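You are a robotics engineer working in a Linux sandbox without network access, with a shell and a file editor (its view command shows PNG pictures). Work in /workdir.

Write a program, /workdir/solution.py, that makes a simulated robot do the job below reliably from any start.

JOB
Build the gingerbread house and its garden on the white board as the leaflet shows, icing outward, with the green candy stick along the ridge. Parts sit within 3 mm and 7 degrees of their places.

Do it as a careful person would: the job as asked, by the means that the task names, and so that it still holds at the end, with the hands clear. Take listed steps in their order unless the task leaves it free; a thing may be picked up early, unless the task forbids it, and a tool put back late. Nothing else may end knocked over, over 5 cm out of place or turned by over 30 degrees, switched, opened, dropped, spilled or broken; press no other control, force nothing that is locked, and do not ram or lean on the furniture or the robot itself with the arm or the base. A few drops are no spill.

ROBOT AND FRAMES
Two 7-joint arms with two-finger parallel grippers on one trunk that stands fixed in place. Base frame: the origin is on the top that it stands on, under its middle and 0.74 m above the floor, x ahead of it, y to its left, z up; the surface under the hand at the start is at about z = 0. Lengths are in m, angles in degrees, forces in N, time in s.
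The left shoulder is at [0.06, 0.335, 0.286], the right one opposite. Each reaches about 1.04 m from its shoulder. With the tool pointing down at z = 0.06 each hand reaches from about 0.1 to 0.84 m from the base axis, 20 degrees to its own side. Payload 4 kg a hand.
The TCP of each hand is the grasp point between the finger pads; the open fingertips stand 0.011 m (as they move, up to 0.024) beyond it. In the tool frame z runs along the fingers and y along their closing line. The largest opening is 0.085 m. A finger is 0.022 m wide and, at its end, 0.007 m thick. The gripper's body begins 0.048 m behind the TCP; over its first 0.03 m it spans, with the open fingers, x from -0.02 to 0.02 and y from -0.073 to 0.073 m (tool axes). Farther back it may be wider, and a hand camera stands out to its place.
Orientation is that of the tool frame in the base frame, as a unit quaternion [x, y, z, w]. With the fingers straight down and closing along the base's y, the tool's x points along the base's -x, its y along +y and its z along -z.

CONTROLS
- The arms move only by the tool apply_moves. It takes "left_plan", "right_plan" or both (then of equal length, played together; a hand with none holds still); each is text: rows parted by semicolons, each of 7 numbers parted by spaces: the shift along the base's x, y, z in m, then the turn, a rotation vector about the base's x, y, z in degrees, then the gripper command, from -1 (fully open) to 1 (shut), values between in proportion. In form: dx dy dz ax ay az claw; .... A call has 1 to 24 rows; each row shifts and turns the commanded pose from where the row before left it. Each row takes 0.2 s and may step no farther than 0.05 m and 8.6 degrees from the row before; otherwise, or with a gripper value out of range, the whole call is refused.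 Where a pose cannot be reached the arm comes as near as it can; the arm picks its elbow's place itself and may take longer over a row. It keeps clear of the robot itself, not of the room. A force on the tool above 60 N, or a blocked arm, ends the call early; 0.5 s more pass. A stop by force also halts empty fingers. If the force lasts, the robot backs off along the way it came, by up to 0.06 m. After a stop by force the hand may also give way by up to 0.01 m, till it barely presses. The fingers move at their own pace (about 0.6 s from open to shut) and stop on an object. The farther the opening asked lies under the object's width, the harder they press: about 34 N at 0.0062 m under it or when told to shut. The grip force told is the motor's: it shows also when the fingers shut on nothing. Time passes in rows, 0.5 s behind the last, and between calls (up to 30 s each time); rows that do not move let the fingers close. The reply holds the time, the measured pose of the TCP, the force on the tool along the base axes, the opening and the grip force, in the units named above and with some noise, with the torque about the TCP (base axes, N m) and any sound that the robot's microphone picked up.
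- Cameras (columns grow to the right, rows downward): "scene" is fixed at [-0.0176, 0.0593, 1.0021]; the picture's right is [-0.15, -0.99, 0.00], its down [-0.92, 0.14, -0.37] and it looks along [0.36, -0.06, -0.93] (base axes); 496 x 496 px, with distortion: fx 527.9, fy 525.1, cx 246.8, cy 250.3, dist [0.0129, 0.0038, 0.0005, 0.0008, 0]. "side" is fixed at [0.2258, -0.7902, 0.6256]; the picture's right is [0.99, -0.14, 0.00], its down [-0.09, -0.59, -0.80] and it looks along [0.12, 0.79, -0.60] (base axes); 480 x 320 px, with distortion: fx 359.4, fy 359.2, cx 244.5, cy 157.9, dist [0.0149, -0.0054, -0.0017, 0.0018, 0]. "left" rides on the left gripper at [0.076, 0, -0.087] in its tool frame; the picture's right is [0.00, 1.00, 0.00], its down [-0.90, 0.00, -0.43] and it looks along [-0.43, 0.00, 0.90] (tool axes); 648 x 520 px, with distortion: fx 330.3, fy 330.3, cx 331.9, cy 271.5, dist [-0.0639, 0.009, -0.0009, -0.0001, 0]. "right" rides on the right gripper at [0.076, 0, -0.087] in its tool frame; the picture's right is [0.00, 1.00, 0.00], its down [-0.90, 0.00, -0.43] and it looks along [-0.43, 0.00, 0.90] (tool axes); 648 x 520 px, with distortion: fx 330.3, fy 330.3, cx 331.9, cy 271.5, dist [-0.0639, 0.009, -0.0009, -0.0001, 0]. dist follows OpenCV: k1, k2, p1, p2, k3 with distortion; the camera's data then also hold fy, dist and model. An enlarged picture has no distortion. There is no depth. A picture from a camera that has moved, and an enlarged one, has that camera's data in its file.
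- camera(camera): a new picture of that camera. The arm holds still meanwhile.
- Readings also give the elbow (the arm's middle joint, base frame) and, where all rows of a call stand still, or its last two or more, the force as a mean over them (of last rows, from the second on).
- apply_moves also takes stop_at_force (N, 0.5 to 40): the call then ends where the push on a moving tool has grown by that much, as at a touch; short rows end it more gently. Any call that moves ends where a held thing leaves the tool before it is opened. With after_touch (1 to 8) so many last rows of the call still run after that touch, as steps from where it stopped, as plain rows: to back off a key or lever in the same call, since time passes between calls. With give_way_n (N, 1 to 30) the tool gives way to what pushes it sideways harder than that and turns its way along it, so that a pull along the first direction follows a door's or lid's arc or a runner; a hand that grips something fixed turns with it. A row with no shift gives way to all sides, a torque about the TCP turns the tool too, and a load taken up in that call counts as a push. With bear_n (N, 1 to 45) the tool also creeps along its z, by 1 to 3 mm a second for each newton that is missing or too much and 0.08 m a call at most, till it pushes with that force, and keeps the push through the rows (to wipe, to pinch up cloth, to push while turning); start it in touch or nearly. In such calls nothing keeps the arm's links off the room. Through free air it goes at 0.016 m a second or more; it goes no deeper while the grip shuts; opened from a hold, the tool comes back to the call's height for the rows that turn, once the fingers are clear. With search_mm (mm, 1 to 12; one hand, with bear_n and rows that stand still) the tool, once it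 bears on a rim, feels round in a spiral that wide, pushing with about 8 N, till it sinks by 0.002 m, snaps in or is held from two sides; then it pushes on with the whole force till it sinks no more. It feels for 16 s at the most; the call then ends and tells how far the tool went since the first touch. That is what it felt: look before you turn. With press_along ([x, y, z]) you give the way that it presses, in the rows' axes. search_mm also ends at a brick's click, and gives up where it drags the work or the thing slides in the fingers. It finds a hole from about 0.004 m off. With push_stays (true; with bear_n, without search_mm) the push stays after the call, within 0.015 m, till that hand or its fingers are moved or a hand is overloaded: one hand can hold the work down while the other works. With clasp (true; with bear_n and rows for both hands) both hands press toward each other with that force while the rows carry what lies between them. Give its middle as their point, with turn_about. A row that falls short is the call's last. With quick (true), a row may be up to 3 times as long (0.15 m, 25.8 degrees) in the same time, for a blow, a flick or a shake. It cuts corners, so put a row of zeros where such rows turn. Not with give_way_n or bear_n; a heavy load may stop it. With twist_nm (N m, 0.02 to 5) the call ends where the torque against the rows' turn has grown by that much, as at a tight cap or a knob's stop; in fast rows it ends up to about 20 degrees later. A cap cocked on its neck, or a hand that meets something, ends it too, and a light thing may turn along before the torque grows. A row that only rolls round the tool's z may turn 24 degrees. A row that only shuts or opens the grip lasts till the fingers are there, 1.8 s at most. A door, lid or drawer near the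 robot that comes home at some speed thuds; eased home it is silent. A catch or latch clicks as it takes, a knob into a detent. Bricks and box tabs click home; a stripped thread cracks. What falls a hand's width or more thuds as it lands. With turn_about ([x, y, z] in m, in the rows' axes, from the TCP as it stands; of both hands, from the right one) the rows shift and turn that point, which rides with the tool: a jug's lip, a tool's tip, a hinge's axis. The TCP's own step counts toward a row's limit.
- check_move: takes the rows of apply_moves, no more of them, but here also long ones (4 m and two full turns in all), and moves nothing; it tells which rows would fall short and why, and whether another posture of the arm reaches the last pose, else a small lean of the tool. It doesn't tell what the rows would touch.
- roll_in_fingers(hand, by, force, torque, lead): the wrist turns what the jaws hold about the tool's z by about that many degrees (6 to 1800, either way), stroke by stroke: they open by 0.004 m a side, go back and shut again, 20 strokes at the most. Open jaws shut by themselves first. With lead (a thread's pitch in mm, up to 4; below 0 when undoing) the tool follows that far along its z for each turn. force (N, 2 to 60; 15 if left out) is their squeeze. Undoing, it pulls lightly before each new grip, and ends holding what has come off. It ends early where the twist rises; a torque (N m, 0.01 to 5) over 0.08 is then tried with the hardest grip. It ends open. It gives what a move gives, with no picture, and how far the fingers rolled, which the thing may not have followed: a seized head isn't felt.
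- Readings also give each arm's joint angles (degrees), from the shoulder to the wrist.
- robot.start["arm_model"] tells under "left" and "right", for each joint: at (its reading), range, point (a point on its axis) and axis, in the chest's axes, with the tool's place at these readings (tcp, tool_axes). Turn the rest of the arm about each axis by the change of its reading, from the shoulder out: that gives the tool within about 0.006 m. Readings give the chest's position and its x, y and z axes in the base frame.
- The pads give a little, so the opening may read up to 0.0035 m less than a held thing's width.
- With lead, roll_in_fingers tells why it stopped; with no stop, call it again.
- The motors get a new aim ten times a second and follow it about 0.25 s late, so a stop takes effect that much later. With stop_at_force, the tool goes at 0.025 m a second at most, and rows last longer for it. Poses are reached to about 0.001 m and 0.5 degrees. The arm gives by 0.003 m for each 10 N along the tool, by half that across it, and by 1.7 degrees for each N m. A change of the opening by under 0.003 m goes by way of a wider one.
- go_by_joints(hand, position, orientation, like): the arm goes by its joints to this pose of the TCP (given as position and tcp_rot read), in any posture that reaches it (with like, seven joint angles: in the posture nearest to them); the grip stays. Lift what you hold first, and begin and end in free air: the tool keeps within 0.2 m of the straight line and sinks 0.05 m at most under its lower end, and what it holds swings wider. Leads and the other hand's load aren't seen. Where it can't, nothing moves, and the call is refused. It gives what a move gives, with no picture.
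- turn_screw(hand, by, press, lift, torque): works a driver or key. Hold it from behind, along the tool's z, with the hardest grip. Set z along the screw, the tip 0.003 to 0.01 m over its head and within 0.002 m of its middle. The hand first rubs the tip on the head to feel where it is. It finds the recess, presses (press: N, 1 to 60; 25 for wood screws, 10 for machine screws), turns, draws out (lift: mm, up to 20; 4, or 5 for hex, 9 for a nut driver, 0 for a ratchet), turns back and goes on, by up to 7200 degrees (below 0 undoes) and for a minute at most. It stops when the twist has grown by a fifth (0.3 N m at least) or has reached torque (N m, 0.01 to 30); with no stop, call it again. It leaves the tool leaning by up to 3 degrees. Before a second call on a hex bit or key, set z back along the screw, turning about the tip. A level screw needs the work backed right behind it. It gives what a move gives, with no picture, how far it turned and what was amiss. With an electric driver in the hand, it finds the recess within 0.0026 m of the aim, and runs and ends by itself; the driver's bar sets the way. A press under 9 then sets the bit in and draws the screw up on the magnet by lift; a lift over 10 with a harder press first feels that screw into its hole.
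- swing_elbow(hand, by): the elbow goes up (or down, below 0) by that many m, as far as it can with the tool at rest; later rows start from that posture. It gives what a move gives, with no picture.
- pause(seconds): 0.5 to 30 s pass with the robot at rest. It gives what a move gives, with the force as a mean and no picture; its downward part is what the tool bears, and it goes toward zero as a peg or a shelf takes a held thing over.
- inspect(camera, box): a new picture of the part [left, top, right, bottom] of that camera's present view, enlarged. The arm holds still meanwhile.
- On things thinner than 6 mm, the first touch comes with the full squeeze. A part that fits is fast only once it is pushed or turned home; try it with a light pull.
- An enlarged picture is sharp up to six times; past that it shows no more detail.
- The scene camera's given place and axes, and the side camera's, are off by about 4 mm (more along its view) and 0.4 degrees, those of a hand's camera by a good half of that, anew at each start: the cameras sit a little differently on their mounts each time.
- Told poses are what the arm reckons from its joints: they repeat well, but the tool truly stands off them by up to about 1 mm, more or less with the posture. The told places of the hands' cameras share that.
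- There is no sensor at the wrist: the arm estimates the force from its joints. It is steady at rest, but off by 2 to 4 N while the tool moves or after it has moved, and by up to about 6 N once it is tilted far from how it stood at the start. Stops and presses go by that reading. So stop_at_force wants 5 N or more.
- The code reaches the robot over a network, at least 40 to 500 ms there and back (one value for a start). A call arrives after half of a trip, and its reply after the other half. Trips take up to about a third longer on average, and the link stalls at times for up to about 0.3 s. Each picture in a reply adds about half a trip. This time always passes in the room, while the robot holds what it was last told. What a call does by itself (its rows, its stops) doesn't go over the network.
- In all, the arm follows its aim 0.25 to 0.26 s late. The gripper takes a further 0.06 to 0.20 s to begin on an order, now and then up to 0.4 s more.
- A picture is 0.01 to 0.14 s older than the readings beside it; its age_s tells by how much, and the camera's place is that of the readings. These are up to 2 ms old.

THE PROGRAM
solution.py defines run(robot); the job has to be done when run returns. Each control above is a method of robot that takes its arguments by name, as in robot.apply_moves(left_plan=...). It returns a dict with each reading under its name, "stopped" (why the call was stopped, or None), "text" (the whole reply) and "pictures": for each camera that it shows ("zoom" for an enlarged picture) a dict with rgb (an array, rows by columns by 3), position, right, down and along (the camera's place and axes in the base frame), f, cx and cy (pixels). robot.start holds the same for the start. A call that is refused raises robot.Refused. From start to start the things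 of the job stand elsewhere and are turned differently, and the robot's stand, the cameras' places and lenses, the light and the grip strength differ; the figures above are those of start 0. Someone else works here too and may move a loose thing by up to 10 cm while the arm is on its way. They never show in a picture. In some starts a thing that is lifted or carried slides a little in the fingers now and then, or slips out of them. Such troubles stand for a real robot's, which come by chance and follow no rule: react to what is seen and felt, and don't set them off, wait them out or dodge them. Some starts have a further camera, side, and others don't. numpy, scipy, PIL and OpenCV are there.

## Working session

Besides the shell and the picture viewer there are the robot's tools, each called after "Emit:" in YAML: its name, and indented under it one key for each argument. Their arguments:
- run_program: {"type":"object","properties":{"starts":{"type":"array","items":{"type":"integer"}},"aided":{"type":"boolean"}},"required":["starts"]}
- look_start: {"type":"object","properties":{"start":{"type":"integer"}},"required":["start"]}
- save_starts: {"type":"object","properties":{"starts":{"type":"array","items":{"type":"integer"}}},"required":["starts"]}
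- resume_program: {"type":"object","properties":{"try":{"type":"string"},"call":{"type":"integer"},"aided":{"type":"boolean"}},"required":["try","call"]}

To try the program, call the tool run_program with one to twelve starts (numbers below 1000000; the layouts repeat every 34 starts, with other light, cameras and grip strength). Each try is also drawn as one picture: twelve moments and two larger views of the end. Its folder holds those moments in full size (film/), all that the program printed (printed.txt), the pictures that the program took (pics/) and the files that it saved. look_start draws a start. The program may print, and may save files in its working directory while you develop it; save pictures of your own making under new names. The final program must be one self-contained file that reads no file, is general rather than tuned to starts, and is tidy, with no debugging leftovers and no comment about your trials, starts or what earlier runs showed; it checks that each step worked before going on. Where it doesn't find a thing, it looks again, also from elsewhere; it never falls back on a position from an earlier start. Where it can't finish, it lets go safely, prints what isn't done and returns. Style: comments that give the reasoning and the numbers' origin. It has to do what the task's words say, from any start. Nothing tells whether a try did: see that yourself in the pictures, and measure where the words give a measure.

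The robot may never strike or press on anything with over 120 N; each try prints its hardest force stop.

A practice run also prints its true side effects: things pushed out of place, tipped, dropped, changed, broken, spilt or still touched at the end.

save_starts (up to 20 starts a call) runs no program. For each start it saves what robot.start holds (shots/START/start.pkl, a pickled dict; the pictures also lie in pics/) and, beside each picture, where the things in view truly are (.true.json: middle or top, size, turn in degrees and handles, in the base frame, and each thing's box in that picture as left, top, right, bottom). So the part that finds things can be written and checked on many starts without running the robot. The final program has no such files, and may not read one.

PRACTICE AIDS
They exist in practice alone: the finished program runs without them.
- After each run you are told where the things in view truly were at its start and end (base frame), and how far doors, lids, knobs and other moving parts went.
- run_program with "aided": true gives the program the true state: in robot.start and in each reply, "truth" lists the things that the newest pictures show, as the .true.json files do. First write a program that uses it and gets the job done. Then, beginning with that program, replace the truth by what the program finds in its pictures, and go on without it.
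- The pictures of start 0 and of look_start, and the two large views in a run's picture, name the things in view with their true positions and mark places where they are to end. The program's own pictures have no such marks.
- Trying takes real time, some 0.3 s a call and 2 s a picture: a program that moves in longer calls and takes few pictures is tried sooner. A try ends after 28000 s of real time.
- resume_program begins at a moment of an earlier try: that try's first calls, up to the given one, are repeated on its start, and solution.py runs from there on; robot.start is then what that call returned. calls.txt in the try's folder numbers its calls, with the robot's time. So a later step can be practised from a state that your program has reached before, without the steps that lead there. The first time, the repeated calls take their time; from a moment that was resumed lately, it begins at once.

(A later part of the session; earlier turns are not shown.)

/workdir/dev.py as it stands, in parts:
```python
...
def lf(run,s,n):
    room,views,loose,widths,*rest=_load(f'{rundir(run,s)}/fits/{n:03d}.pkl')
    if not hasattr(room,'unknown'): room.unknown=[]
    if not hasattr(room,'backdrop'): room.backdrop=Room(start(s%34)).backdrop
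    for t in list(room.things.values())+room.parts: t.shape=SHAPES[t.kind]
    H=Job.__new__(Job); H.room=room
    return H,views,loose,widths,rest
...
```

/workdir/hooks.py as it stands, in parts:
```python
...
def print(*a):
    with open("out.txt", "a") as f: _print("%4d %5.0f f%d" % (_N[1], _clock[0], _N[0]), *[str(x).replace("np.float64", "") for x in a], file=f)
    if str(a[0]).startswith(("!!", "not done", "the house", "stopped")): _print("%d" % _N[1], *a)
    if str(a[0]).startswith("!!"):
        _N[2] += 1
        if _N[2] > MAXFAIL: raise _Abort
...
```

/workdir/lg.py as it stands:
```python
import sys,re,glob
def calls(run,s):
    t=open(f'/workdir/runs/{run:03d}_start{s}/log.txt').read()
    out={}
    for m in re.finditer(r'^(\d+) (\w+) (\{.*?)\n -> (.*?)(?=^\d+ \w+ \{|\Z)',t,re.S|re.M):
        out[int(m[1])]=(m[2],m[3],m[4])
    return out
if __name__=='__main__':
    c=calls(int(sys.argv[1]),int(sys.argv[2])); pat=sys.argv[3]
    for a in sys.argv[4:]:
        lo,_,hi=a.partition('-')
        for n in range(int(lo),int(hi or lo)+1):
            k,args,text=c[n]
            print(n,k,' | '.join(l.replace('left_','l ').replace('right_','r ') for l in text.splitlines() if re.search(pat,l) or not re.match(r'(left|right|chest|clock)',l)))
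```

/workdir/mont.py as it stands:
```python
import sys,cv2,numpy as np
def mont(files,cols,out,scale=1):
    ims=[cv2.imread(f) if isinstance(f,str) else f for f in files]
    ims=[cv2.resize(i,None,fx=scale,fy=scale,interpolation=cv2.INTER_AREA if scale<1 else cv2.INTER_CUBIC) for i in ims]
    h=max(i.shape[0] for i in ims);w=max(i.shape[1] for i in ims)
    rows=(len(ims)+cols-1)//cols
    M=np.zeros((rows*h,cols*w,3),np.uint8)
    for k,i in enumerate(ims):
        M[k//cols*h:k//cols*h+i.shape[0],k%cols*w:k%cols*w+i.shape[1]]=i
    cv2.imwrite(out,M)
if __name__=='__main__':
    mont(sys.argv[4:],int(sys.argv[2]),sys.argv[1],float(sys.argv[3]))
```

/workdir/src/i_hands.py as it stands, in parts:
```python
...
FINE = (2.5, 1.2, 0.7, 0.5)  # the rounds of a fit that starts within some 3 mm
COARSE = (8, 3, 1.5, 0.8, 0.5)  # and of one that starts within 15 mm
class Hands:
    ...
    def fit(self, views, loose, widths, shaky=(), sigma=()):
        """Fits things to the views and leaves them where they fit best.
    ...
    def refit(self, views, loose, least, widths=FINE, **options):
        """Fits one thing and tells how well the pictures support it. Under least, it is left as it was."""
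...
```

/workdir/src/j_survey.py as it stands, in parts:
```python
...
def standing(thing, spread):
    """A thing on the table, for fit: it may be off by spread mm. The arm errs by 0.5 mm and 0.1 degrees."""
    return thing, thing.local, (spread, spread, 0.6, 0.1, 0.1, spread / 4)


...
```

```bash
cd /workdir && ls runs/030_start111; tail -32 runs/030_start112/out.txt; echo; tail -30 runs/030_start113/out.txt
```

```text
calls.txt
film
film.png
fits
log.txt
out.txt
pics
printed.txt
solution.py
state
 370   645 f140  grip 30.4 24.4 30.1 19.4
 375   656 f141   refit board 0.98 567 [ 0.5 -0.5 -0.5 -0.1 -0.1  0.1]
 375   656 f142  held 0.86 207 0.7 2.4 False
 378   660 f142   line [-1.5  0.3  0.3  0.4  0.1 -0.1]
 379   663 f142  in 2.2 [-0.1  0.5 -2.2 -0.1  0.3 -0.1]
 380   663 f143  held 0.93 159 0.2 5.2 False
 383   666 f144   refit board 0.99 620 [-0.2 -0.4 -0.2  0.2  0.  -0. ]
 383   666 f145   refit cane 0.7 186 [ 0.2  0.  -0.  -1.3  3.2 -0.3]
 387   676 f146   refit board 0.99 397 [ 0.2 -0.3  1.9 -0.3  0.4  0. ]
 387   676 f147   refit cane 0.89 279 [-2.8 -0.2  2.2 -0.5  5.8  1.1]
 387   676 f148   refit cane 0.89 279 [-2.8 -0.5 -7.8 -0.7  5.9  1.3]
 387   676 f149   refit cane 0.39 354 [ 0.6  3.4 -1.6  3.3 -1.5  2. ]
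 387   676 f149  verify 2 [ 1.2  0.3  0.9 -0.7  5.9  1.3]
 387   676 f149 plan right cane 2.2 [('leave', 'right', 'right cane')] 30.4 [ 0.    0.07 -1.  ] [11. -5. 54.]
 396   703 f150   refit board 0.99 537 [ 1.4  0.2  1.5  0.1  0.2 -0.1]
 396   703 f151   refit cane 0.74 177 [ 0.1 -0.   0.  -0.1 -0.2  0.2]
 398   708 f151  at [-0.7 -0.5  0.1 -0.  -0.1  0.2]
 399   709 f151  grip 30.4 24.4 30.1 17.9
 403   716 f152   refit board 0.99 544 [-0.2 -0.1 -0.2 -0.2 -0.1  0. ]
 403   716 f153  held 0.86 208 0.5 2.7 False
 406   721 f153   line [ 0.8  0.6  0.5 -0.1  0.1  0.4]
 408   738 f153   search stopped in row 2 (right hand): the held thing left the tool; the commanded pose is now the measured one stopped in row 2 (right hand): the held thing left the tool; the commanded pose is now the measured one
 408   738 f153  in -1.8 [-1.4 -1.7  1.8  0.3 -0.5  1.1]
 409   738 f154  held 0.56 122 1.0 2.0 True
 410   740 f154 !! right cane: it slipped out of the fingers
 416   754 f154 over board 0.98 0.98 [2. 0.]
 416   754 f154 over large rack 0.93 0.93 [2. 0.]
 416   754 f154 over small rack 1.0 1.0 [5. 0.]
 416   754 f154 over leaflet 1.0 1.0 [0. 0.]
 417   754 f155 !! right cane: it can't be found
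 417   754 f155 not done: right cane, lollipop
 417   754 f155 real 1243 cpu 71

 251   412 f85 plan right roof 2.5 [('leave', 'left', 'right roof')] 6.6 [ 0.  0. -1.] [ 0.  0. 67.]
 259   432 f86   refit large rack 1.0 1483 [ 0.7 -1.   2.4  0.1  0.   0. ]
 259   432 f87   refit roof 0.99 270 [ 0.4  0.1 -0.2  0.   0.   0.1]
 261   436 f87  at [ 0.1 -0.3 -0.7  0.1  0.  -0.2]
 262   437 f87  grip 6.6 6.2 6.8 1.4
 264   439 f87  grip 6.6 6.2 6.8 2.1
 266   441 f87  grip 6.6 6.2 6.8 2.1
 268   443 f87  grip 6.6 6.2 6.8 2.5
 273   452 f88   refit board 1.0 679 [-0.3 -0.7  0.6  0.2  0.2 -0.1]
 273   452 f89  held 1.0 138 1.5 0.7 False
 276   456 f89   line [-0.1 -0.1 -0.  -0.1 -0.1  0. ]
 277   458 f89  in -0.4 [ 0.9  0.4 -0.4  0.4  0.2 -0.1]
 278   458 f90  held 0.96 190 0.6 0.3 False
 281   461 f91   refit board 1.0 745 [-0.1  0.1  0.5 -0.1  0.1 -0.1]
 281   461 f92   refit roof 0.85 170 [-1.6 -0.7 -0.5 -0.3  1.4  0.4]
 281   461 f92  verify 1 [-0.8 -0.7  0.3 -0.3  1.4  0.4]
 281   461 f92  verify 1 [-0.8 -0.7  0.3 -0.3  1.4  0.4]
 281   461 f92 plan candy stick 1.1 [('leave', 'right', 'candy stick')] 11 [-0.71  0.   -0.71] [ 3.  0. 81.]
 290   484 f93   refit small rack 1.0 1035 [ 0.  -1.  -0.9 -0.1 -0.2 -0.1]
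 290   484 f94   refit stick 1.0 125 [ 0.  -0.1  0.  -0.   0.2  0. ]
 292   489 f94  at [ 0.1  0.5 -0.6  0.1 -0.1 -0.1]
 293   490 f94  grip 11 5 10.8 15.0
 296   497 f94 !! candy stick: it slipped out of the fingers
 302   506 f94 over board 0.96 0.97 [5. 1.]
 302   506 f94 over large rack 0.97 1.0 [4. 1.]
 302   506 f94 over small rack 0.91 0.87 [7. 0.]
 302   506 f94 over leaflet 1.0 1.0 [2. 0.]
 303   506 f95 !! candy stick: it can't be found
 303   506 f95 not done: candy stick, left fence, right fence, left cane, right cane, lollipop
 303   506 f95 real 812 cpu 43
```

```bash
cd /workdir && sed -n 169,186p runs/030_start111/out.txt; sed -n 213,230p runs/030_start116/out.txt; python lg.py 30 111 'left_(position|ft_force|gripper_w|grasp_f)' 288-297;  python lg.py 30 116 'right_(position|ft_force|gripper_w|grasp_f)' 328-337
```

```text
 275   511 f87 plan right roof 2.3 [('leave', 'left', 'right roof')] 6.6 [ 0.  0. -1.] [ 0.  0. 67.]
 280   520 f88   refit large rack 1.0 1819 [-0.2  0.  -0.6 -0.2 -0.1  0. ]
 280   520 f89   refit roof 0.95 268 [-0.1  0.1  0.  -0.1 -0.  -0.2]
 282   525 f89  at [ 0.   0.1  0.6 -0.3 -0.1  0.1]
 283   526 f89  grip 6.6 6.2 6.7 2.1
 285   528 f89  grip 6.6 6.2 6.7 2.8
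 289   536 f90   refit board 1.0 626 [ 2.4 -2.7  0.1 -0.3 -0.   0.1]
 289   536 f91  held 1.0 139 0.9 0.3 False
 292   540 f91   line [-0.1 -0.3  0.9 -0.2  0.   0.3]
 293   541 f91  in -0.4 [-0.5 -1.2 -0.6  0.2 -0.2 -0.1]
 294   541 f92  held 0.95 143 0.4 0.2 False
 297   545 f93   refit board 1.0 999 [ 0.  -0.6  0.1 -0.1  0.   0.1]
 297   545 f94   refit roof 0.76 197 [-1.6  0.3 -0.8  0.2  0.4 -0.2]
 301   556 f95   refit board 0.99 464 [ 0.1  4.2  0.8  0.6 -0.3 -0.5]
 301   556 f96   refit roof 0.93 407 [-1.2  0.5 -0.9 -0.5  0.9  0.6]
 301   556 f96  verify 2 [-0.7  0.5 -0.4 -0.5  0.9  0.6]
 301   556 f96 plan candy stick 0.8 [('leave', 'right', 'candy stick')] 11 [-0.71  0.   -0.71] [ 3.  0. 81.]
 308   571 f97   refit small rack 1.0 751 [ 0.   2.2  0.8  0.2 -0.3 -0.1]
 318   548 f112 plan left roof 2.3 [('leave', 'right', 'left roof')] 6.6 [ 0.  0. -1.] [ 0.  0. 67.]
 322   553 f113   refit large rack 1.0 1819 [ 0.1 -1.5  0.1 -0.1 -0.1 -0.1]
 322   553 f114   refit roof 0.98 270 [-0.   0.1  0.3 -0.2 -0.  -0.6]
 324   557 f114  at [ 0.1 -0.2 -1.  -0.   0.3  0.1]
 325   558 f114  grip 6.6 6.2 6.7 3.9
 329   564 f115   refit board 1.0 658 [-0.3  0.6 -0.   0.1  0.1  0.1]
 329   564 f116  held 1.0 160 0.8 0.4 False
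 332   568 f116   line [-0.2  0.1  0.5 -0.3  0.   0.2]
 333   570 f116  in 1.2 [ 0.2 -0.7 -1.1 -0.4 -0.2 -0. ]
 334   570 f117  held 0.93 164 0.8 0.6 False
 337   573 f118   refit board 0.89 948 [ 0.1  0.1 -0.1 -0.2  0.3  0. ]
 337   573 f119   refit roof 0.63 224 [-2.6 -0.3  1.8  1.8  2.3  1.8]
 341   581 f120   refit board 0.99 794 [ 3.1 -1.   0.1  0.   0.2 -0.1]
 341   581 f121   refit roof 0.52 455 [-2.4 -1.6  2.9  0.9  3.7  3.3]
 341   581 f122   refit roof 0.7 571 [ 7.5 -3.2 -1.4 -3.4 -9.8  7.5]
 341   581 f123   refit roof 0.97 576 [ 15.7  -4.7 -24.4  -3.6  -9.9   7.6]
 341   581 f123  verify 2 [-11.8   1.2   1.6  -3.6  -9.9   7.6]
 341   581 f123 !! left roof: no arm can take it to its place
288 apply_moves l position: [0.3812, 0.082, 0.1596] | l ft_force: [0.7, -0.5, 0.0] | l gripper_width: 0.0067 | l grasp_force: 2.8
289 camera taken
290 apply_moves l position: [0.3834, 0.089, 0.1519] | l ft_force: [-0.1, -1.7, 0.8] | l gripper_width: 0.0067 | l grasp_force: 2.6
291 apply_moves l position: [0.384, 0.0914, 0.1483] | l ft_force: [0.2, -2.4, 0.3] | l gripper_width: 0.0067 | l grasp_force: 2.4
292 apply_moves l position: [0.3842, 0.0944, 0.1454] | l ft_force: [-1.2, -1.0, 0.5] | l gripper_width: 0.0067 | l grasp_force: 2.7
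293 apply_moves l position: [0.3852, 0.1038, 0.1384] | l ft_force: [-0.6, -1.7, 3.1] | l gripper_width: 0.0067 | l grasp_force: 2.6
294 camera taken
295 apply_moves l position: [0.3851, 0.1039, 0.138] | l ft_force: [-0.6, -0.4, 0.1] | l gripper_width: 0.0128 | l grasp_force: 0.4
296 apply_moves l position: [0.3874, 0.1362, 0.1891] | l ft_force: [-0.4, -1.3, 0.4] | l gripper_width: 0.0128 | l grasp_force: 0.0
297 camera taken
328 apply_moves r position: [0.2842, 0.0647, 0.1583] | r ft_force: [1.7, 1.2, 2.2] | r gripper_width: 0.0067 | r grasp_force: 3.7
329 camera taken
330 apply_moves r position: [0.2912, 0.0622, 0.1499] | r ft_force: [2.5, 1.2, 1.9] | r gripper_width: 0.0067 | r grasp_force: 4.0
331 apply_moves r position: [0.2924, 0.0583, 0.1481] | r ft_force: [2.6, 0.7, 2.6] | r gripper_width: 0.0067 | r grasp_force: 3.7
332 apply_moves r position: [0.2945, 0.0572, 0.1446] | r ft_force: [2.3, 0.9, 2.6] | r gripper_width: 0.0067 | r grasp_force: 3.9
333 apply_moves r position: [0.2999, 0.0518, 0.1378] | r ft_force: [-0.4, 1.5, 5.6] | r gripper_width: 0.0073 | r grasp_force: 4.8
334 camera taken
335 apply_moves r position: [0.2995, 0.0507, 0.1366] | r ft_force: [0.9, 1.3, 1.2] | r gripper_width: 0.0127 | r grasp_force: 0.7
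336 apply_moves r position: [0.3225, 0.0279, 0.1874] | r ft_force: [2.2, 1.7, 1.1] | r gripper_width: 0.0127 | r grasp_force: 0.2
337 camera taken
```

```bash
cd /workdir && python mont.py /tmp/m.png 3 0.62 runs/030_start111/fits/{092,094,096}.jpg runs/030_start116/fits/{117,119,123}.jpg; python -c "
import cv2; print(cv2.imread('/tmp/m.png').shape)"
```

```text
(968, 3615, 3)
```

```bash
cd /workdir && python mont.py /tmp/m.png 2 0.7 runs/030_start111/fits/{091,094}.jpg runs/030_start116/fits/{116,119}.jpg; python mont.py /tmp/m2.png 1 0.7 runs/030_start111/fits/096.jpg runs/030_start116/fits/123.jpg
```

```text
(no output)
```

View /tmp/m.png

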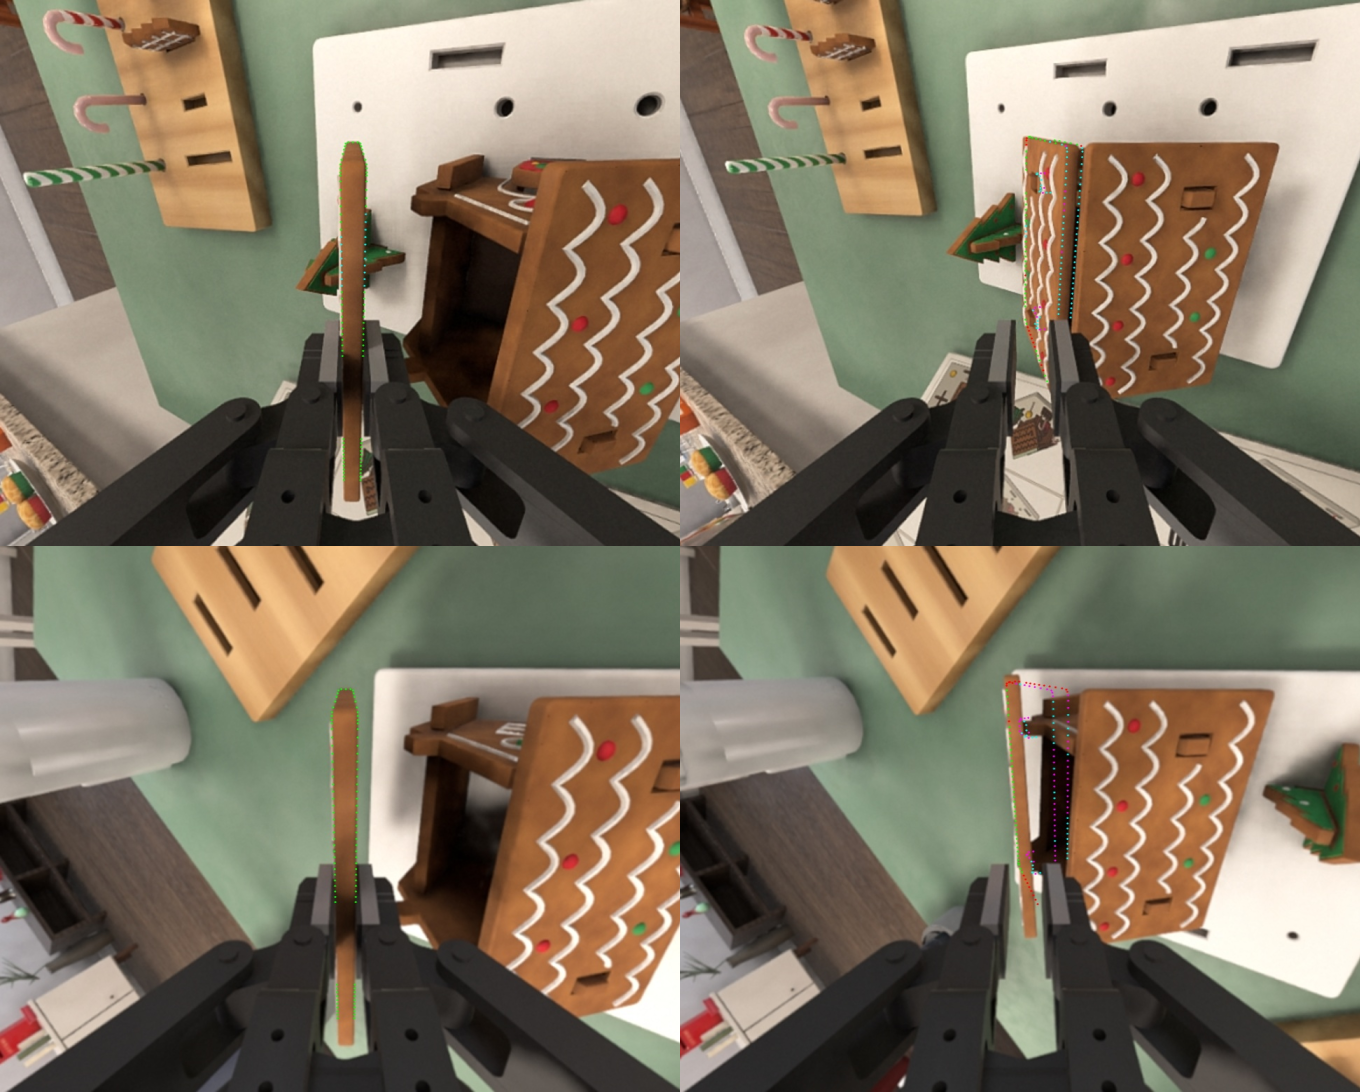

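View /tmp/m2.png

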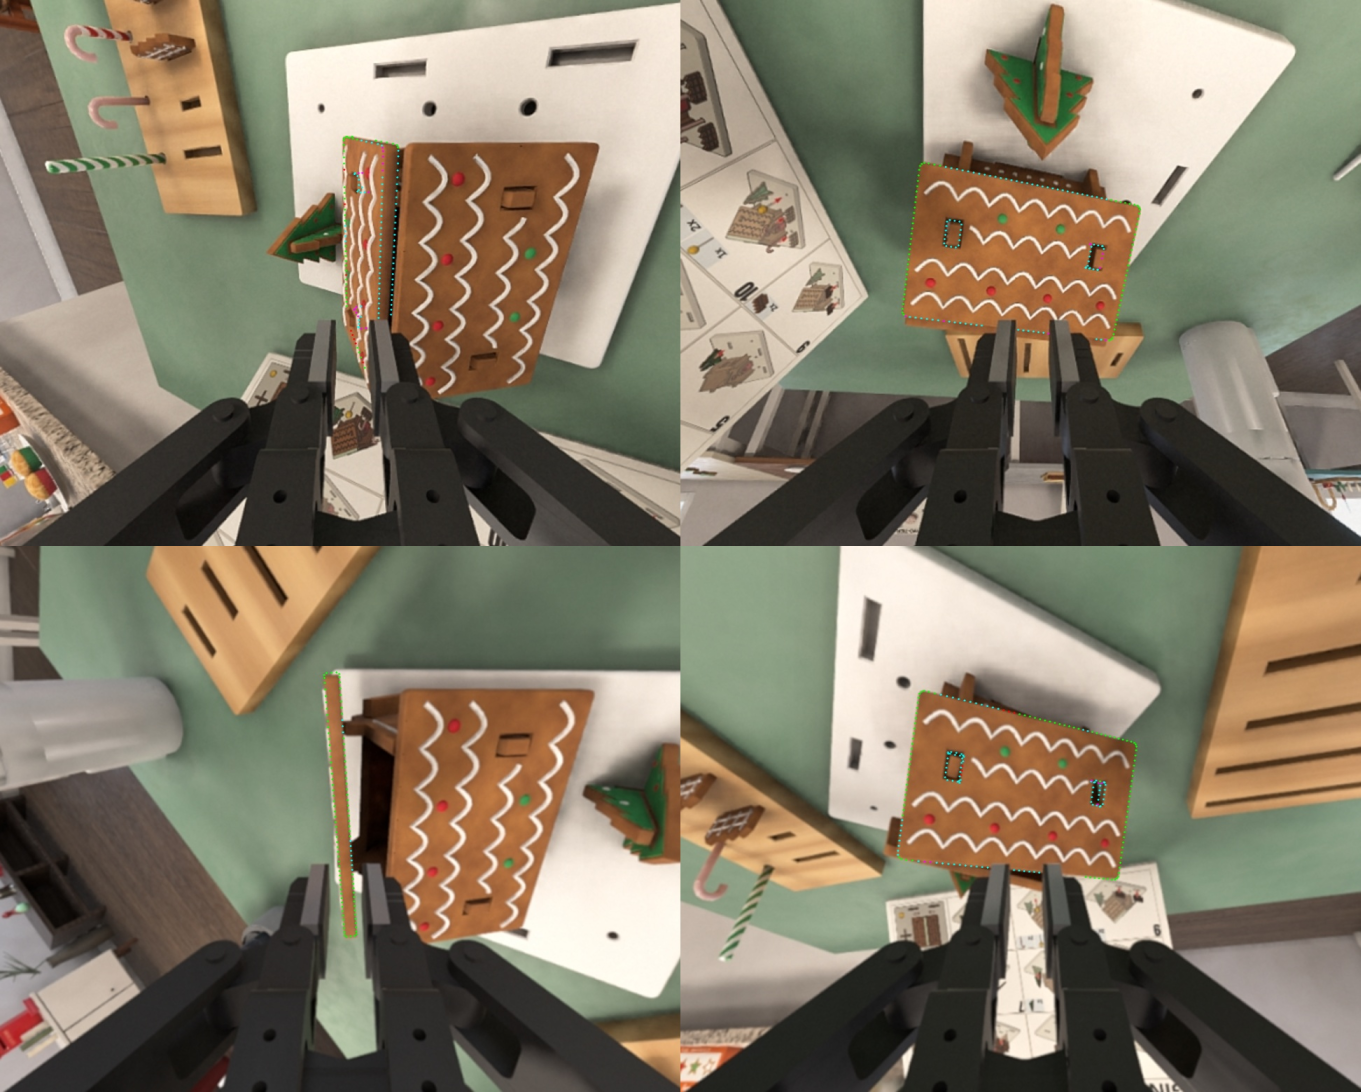

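```bash
cd /workdir && sed -n 186,290p runs/030_start111/out.txt | cut -c1-170 | grep -v " grip \| at \| line "
```

```text
 308   571 f97   refit small rack 1.0 751 [ 0.   2.2  0.8  0.2 -0.3 -0.1]
 308   571 f98   refit stick 0.86 249 [ 0.  -0.1 -0.1  0.8 -1.4 -0. ]
 316   588 f99   refit board 0.97 374 [-0.5  0.9 -0.9  0.3  0.2 -0.2]
 316   588 f100  held 0.97 190 1.1 0.4 False
 320   593 f100  in -0.2 [-0.  -0.3  0.2  0.2 -0.   0.4]
 321   593 f101  held 0.99 191 1.3 0.1 False
 324   596 f102   refit board 0.97 492 [ 0.5 -0.1  0.   0.  -0.   0.1]
 324   596 f103   refit stick 1.0 294 [ 0.  -0.6  0.1 -0.1  0.  -0.1]
 324   596 f103  verify 1 [-0.  -0.6  0.2 -0.1  0.  -0.1]
 324   596 f103  verify 1 [-0.  -0.6  0.2 -0.1  0.  -0.1]
 324   596 f103 plan left fence 1.5 [('leave', 'right', 'left fence')] 6.6 [ 0.26  0.   -0.97] [-12.   0.  17.]
 327   604 f104   refit small rack 1.0 1071 [-0.1 -2.7 -0.7  0.   0.4  0. ]
 327   604 f105   refit fence 1.0 159 [ 0.  -0.1 -0.  -0.1  0.  -0.1]
 336   620 f106   refit board 0.96 336 [ 0.2 -2.9  0.2  0.  -0.1  0. ]
 336   620 f107  held 1.0 92 0.2 0.4 False
 340   626 f107  in -0.1 [ 0.1 -0.   0.1 -0.2  0.1  0.3]
 341   626 f108  held 1.0 87 0.3 0.1 False
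 344   629 f109   refit board 0.98 474 [-0.6  0.3 -0.1  0.   0.  -0.2]
 344   629 f110   refit fence 1.0 157 [-0.2  0.  -0.   0.   0.   0. ]
 344   629 f110  verify 1 [-0.2  0.  -0.   0.   0.   0. ]
 344   629 f110  verify 1 [-0.2  0.  -0.   0.   0.   0. ]
 344   629 f110 plan right fence 1.7 [('leave', 'left', 'right fence')] 6.6 [ 0.26  0.   -0.97] [-12.   0.  17.]
 354   658 f111   refit small rack 1.0 1017 [-1.3  0.4  0.5 -0.1  0.2  0. ]
 354   658 f112   refit fence 1.0 157 [-0.   0.  -0.  -0.1  0.   0. ]
 362   676 f113   refit board 1.0 372 [-0.2  4.7  2.2 -0.  -0.1  0.1]
 362   676 f114  held 1.0 84 0.4 0.0 False
 366   682 f114  in -1.0 [ 0.2  0.2  1.  -0.  -0.1 -0.3]
 367   682 f115  held 1.0 72 0.4 0.1 False
 370   685 f116   refit board 1.0 416 [ 0.3  0.6 -0.1  0.1 -0.5 -0.1]
 370   685 f117   refit fence 1.0 158 [ 0.6 -0.  -0.  -0.2  0.   0.1]
 370   685 f117  verify 1 [ 0.6  0.  -0.  -0.2  0.   0.1]
 370   685 f117  verify 1 [ 0.6  0.  -0.  -0.2  0.   0.1]
 370   685 f117 plan left cane 2.0 [('leave', 'right', 'left cane')] 30.4 [ 0.   -0.5  -0.87] [11. -4. 57.]
 378   711 f118   refit small rack 1.0 1146 [ 1.5 -0.1 -0.4  0.1 -0.2 -0.1]
 378   711 f119   refit cane 1.0 210 [-0.  -0.3  0.1 -0.   1.3  3.7]
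 386   726 f120   refit board 0.98 536 [ 2.5 -2.6 -1.4 -0.  -0.1 -0.1]
 386   726 f121  held 0.88 232 0.2 1.2 False
 390   733 f121  in 1.5 [ 0.6 -0.8 -1.5  0.2  0.1 -0.2]
 391   733 f122  held 0.94 156 0.3 1.7 False
 394   736 f123   refit board 0.96 591 [ 0.7 -0.8 -0.3  0.2 -0.4  0.2]
 394   736 f124   refit cane 0.97 187 [-0.1 -0.   0.1 -1.2 -3.7  1.7]
 394   736 f124  verify 1 [-2.7  0.5 -0.7 -1.2 -3.7  1.7]
 394   736 f124  verify 1 [-2.7  0.5 -0.7 -1.2 -3.7  1.7]
 394   736 f124 plan right cane 2.0 [('leave', 'left', 'right cane')] 30.4 [ 0.    0.07 -1.  ] [11. -5. 54.]
 404   766 f125   refit small rack 1.0 1056 [ 0.3  3.3  0.9  0.3 -0.4  0.2]
 404   766 f126   refit cane 0.98 183 [ 0.  -0.1 -0.   0.1 -0.6 -3.4]
 411   780 f127   refit board 1.0 564 [-1.4 -0.1 -0.2 -0.2 -0.4  0.1]
 411   780 f128  held 0.82 205 0.6 2.0 False
 415   787 f128  in 2.3 [ 0.4 -0.4 -2.3  0.1  0.1  0.3]
 416   787 f129  held 0.91 156 0.5 3.4 False
 419   790 f130   refit board 0.97 661 [-0.1 -0.3  0.1 -0.  -0.3 -0. ]
 419   790 f131   refit cane 0.78 198 [ 0.2  0.  -0.  -1.4  0.6 -0.1]
 427   812 f132   refit board 0.97 167 [-1.3  1.8  0.8  0.5  0.3  0.1]
 427   812 f133   refit cane 0.88 322 [-2.7 -0.5  2.  -0.9  3.3  0.6]
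 427   812 f134   refit cane 0.88 322 [-2.7 -0.5 -8.  -0.9  3.3  0.6]
 427   812 f135   refit cane 0.37 364 [-0.9  2.5 -2.1  6.8  1.   0.4]
 427   812 f135  verify 2 [-0.4  0.3  1.2 -0.9  3.3  0.6]
 427   812 f135 plan lollipop 2.5 [('leave', 'left', 'lollipop')] 26 [-0.71  0.   -0.71] [-4.  0. 63.]
 434   832 f136   refit lollipop 1.0 98 [ 2.2  4.8  0.3 -0.1 -0.  -0.2]
 443   848 f137   fingers [  0.99 165.16]
 443   848 f138   refit lollipop 0.97 201 [ 0.4  2.  -0.2 -0.9 -0.7 -1.4]
 443   848 f139   refit lollipop 0.98 200 [ 0.1  0.2  0.1 -0.1  0.1 -0. ]
 443   848 f140   refit lollipop 0.96 201 [ 0.1 -0.7 -0.   0.3  0.   0.5]
 443   848 f140  measured [ 0.9  0.7  0.2 -0.6 -0.6 -1. ]
 443   848 f140 plan lollipop 0.3 [('leave', 'left', 'lollipop')] 24.299999999999997 [-0.72 -0.01 -0.69] [-3. -0. 63.]
 446   854 f141   refit board 0.82 498 [-3.1  1.2 -0.4  0.1  0.4  0.4]
 446   854 f142  held 0.88 67 1.3 1.0 False
 450   860 f142  in 2.3 [-0.2  0.9 -2.3 -0.3  0.2 -0.4]
 451   860 f143  held 0.83 67 1.4 3.5 False
 454   864 f144   refit board 1.0 550 [-0.4  0.7 -1.1 -0.3  0.6 -0.1]
 454   864 f145   refit lollipop 1.0 91 [-0.  -0.  -0.   0.  -0.4  0. ]
 454   864 f145  verify 1 [-0.3 -0.1 -0.   0.  -0.4  0. ]
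 454   864 f145  verify 1 [-0.3 -0.1 -0.   0.  -0.4  0. ]
 457   869 f146   refit board 0.99 644 [ 0.4 -2.9  0.9 -0.1  0.3 -0.4]
 457   869 f147 review [('wall', (1.0), 50), ('wall', (1.0), 12), ('door g', (1.0), 9), ('window', (0.0), 0), ('roof', (0.66), 179), ('roof', (0.39), 398), ('door', (0.94
 460   874 f148   refit board 1.0 743 [-1.4  3.4 -1.8  0.2 -0.2  0.4]
 460   874 f149 review [('wall', (1.0), 32), ('wall', (0.93), 61), ('door g', (0.86), 27), ('window', (0.5), 34), ('roof', (0.8), 401), ('roof', (0.46), 172), ('door', (1
 460   874 f150   refit board 0.99 765 [ 0.2  0.5 -0.9 -0.1 -0.1  0. ]
 460   874 f151   refit roof 0.56 239 [ 1.   0.1 -0.6  1.5 -1.5  1.5]
 464   883 f152   refit board 0.92 314 [-0.3 -5.2  3.9 -0.4  0.2 -0.7]
 464   883 f153   refit roof 0.84 485 [-3.  -0.1 -4.5  1.1 -4.7  5. ]
 464   883 f154   refit roof 0.8 610 [ 1.3 -1.2 -9.6  1.4 -2.6  6.1]
 464   883 f155   refit roof 0.33 707 [-0.6 -7.2  1.3 -1.   9.9  6.7]
 464   883 f155  verify 2 [-5.8  2.  -2.   1.1 -4.7  5. ]
 464   883 f155 !! left roof: no arm can take it to its place
 469   891 f155 over board 0.9 0.9 [4. 1.]
```

```bash
cd /workdir && python mont.py /tmp/m.png 2 0.7 runs/030_start111/fits/{103,111,119,127,135,147}.jpg
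```

```text
(no output)
```

View /tmp/m.png

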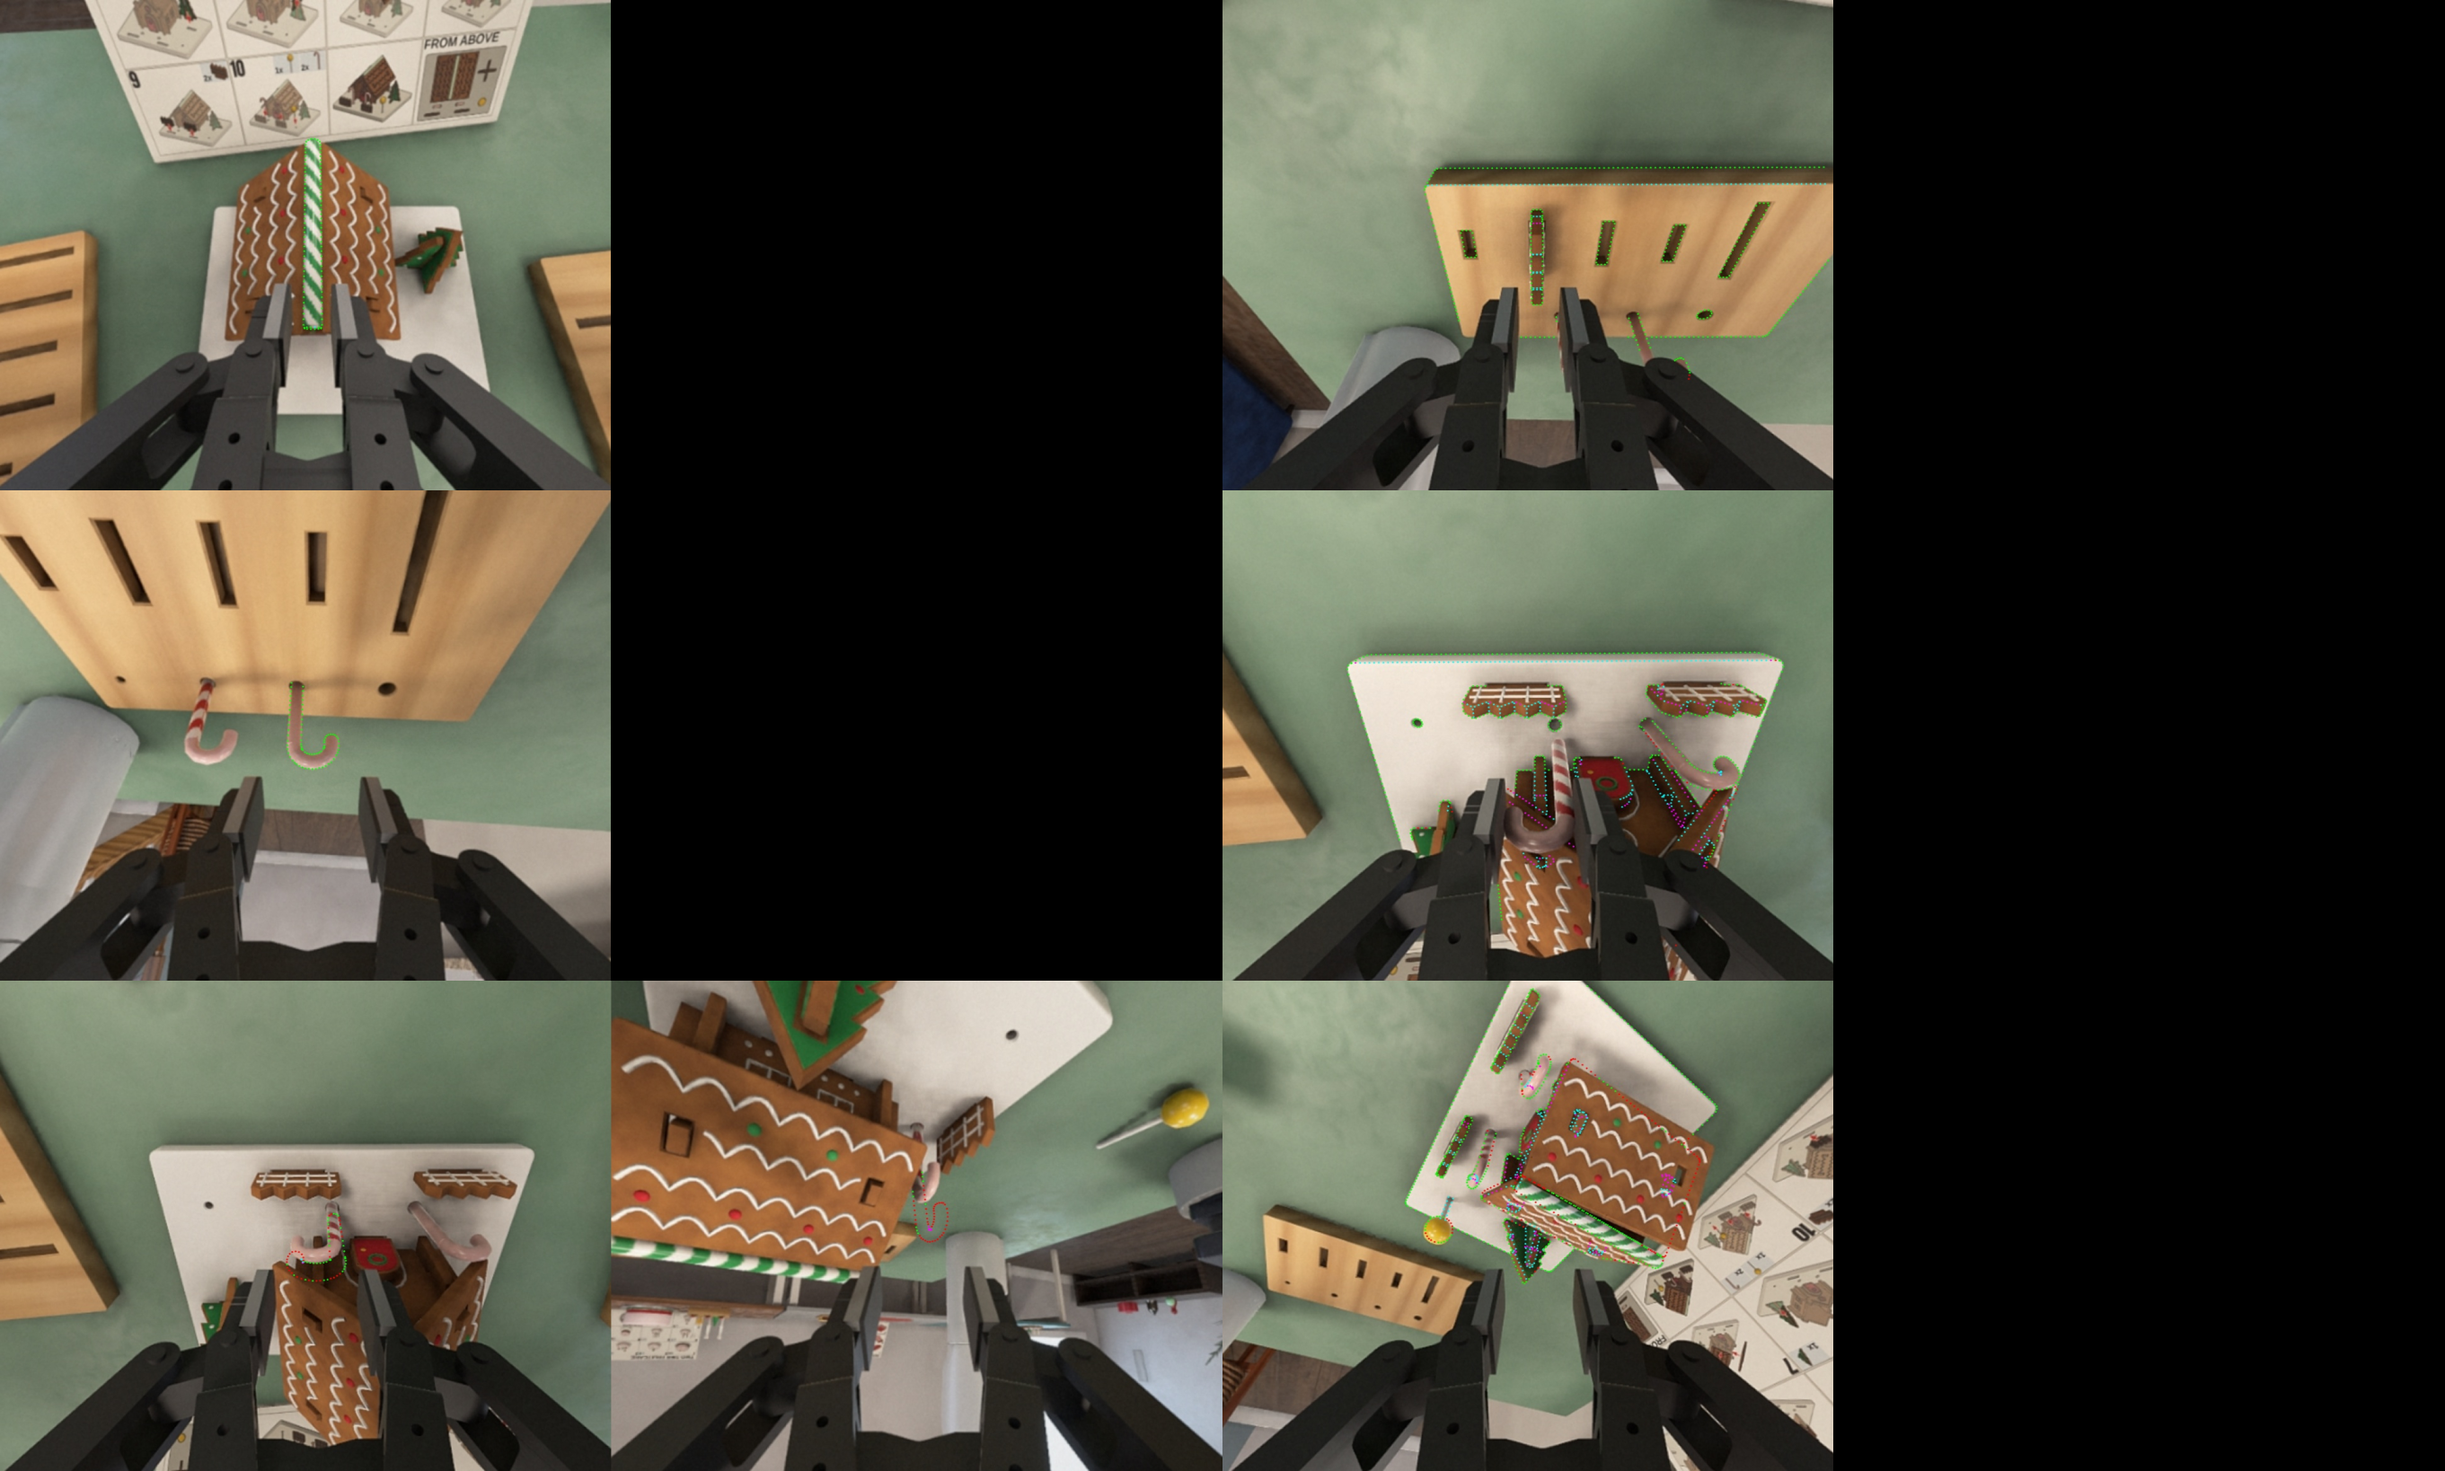

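```bash
cd /workdir && export OMP_NUM_THREADS=1 && cat > t50.py <<'E'
from dev import *
for n in (102,106,109,113,116,120,123,127,130,132,141,144,146):
    H,views,loose,widths,rest=lf(30,111,n)
    b=H.room.things['board']
    H.refit(views,standing(b,3),0,COARSE)
    f=H.fit(views,[standing(b,0.3)],FINE[2:])
    print(n,views[0].source.name,[(p.seat.name,np.round(f.of[p],2)) for p in H.room.parts if p.kind=='roof'])
E
python t50.py | grep -v refit; grep -n "sound" runs/030_start111/log.txt | head
```

```text
102 right [('right roof', array([  1.  , 348.97])), ('left roof', array([  1.  , 330.21]))]
106 right [('right roof', array([0., 0.])), ('left roof', array([0., 0.]))]
109 right [('right roof', array([0., 0.])), ('left roof', array([ 0.95, 43.86]))]
113 left [('right roof', array([1.  , 4.27])), ('left roof', array([0., 0.]))]
116 left [('right roof', array([ 1.  , 66.33])), ('left roof', array([0., 0.]))]
120 right [('right roof', array([ 0.91, 25.35])), ('left roof', array([  0.87, 125.57]))]
123 right [('right roof', array([ 0.76, 22.85])), ('left roof', array([  0.45, 173.15]))]
127 left [('right roof', array([ 0.87, 38.72])), ('left roof', array([ 0.31, 53.09]))]
130 left [('right roof', array([  0.74, 126.64])), ('left roof', array([ 0.69, 67.82]))]
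132 right [('right roof', array([  0.99, 306.62])), ('left roof', array([0., 0.]))]
141 left [('right roof', array([  0.99, 362.38])), ('left roof', array([ 0.41, 43.35]))]
144 left [('right roof', array([  0.74, 169.48])), ('left roof', array([ 0.47, 57.96]))]
146 left [('right roof', array([  0.66, 179.01])), ('left roof', array([  0.4 , 398.01]))]
```

```bash
cd /workdir && python mont.py /tmp/m.png 2 0.7 runs/030_start111/fits/{120,121,122,123}.jpg; python lg.py 30 111 'right_(position|ft_force|gripper_w|grasp_f)' 383-394
```

```text
383 check_move every row is in reach
384 apply_moves r position: [0.2887, 0.1695, 0.1353] | r ft_force: [-0.1, -0.1, 1.1] | r gripper_width: 0.0301 | r grasp_force: 13.5
385 apply_moves r position: [0.2965, 0.167, 0.1192] | r ft_force: [-0.3, 1.3, 2.0] | r gripper_width: 0.0301 | r grasp_force: 13.8
386 camera taken
387 apply_moves r position: [0.2998, 0.166, 0.1062] | r ft_force: [0.1, 1.1, 1.8] | r gripper_width: 0.0301 | r grasp_force: 13.8
388 apply_moves r position: [0.2987, 0.1655, 0.103] | r ft_force: [-0.1, 0.4, 1.9] | r gripper_width: 0.0301 | r grasp_force: 13.9
389 apply_moves r position: [0.2987, 0.1658, 0.0991] | r ft_force: [0.6, -0.3, 2.3] | r gripper_width: 0.0301 | r grasp_force: 13.7
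390 apply_moves r position: [0.2982, 0.1664, 0.0837] | r ft_force: [-1.2, -0.1, 5.7] | r gripper_width: 0.0301 | r grasp_force: 14.2
391 camera taken
392 apply_moves r position: [0.2979, 0.1667, 0.0839] | r ft_force: [1.3, 2.1, 1.5] | r gripper_width: 0.0365 | r grasp_force: 0.5
393 apply_moves r position: [0.2689, 0.1683, 0.1339] | r ft_force: [-0.3, 0.0, 0.9] | r gripper_width: 0.036 | r grasp_force: 0.1
394 camera taken
```

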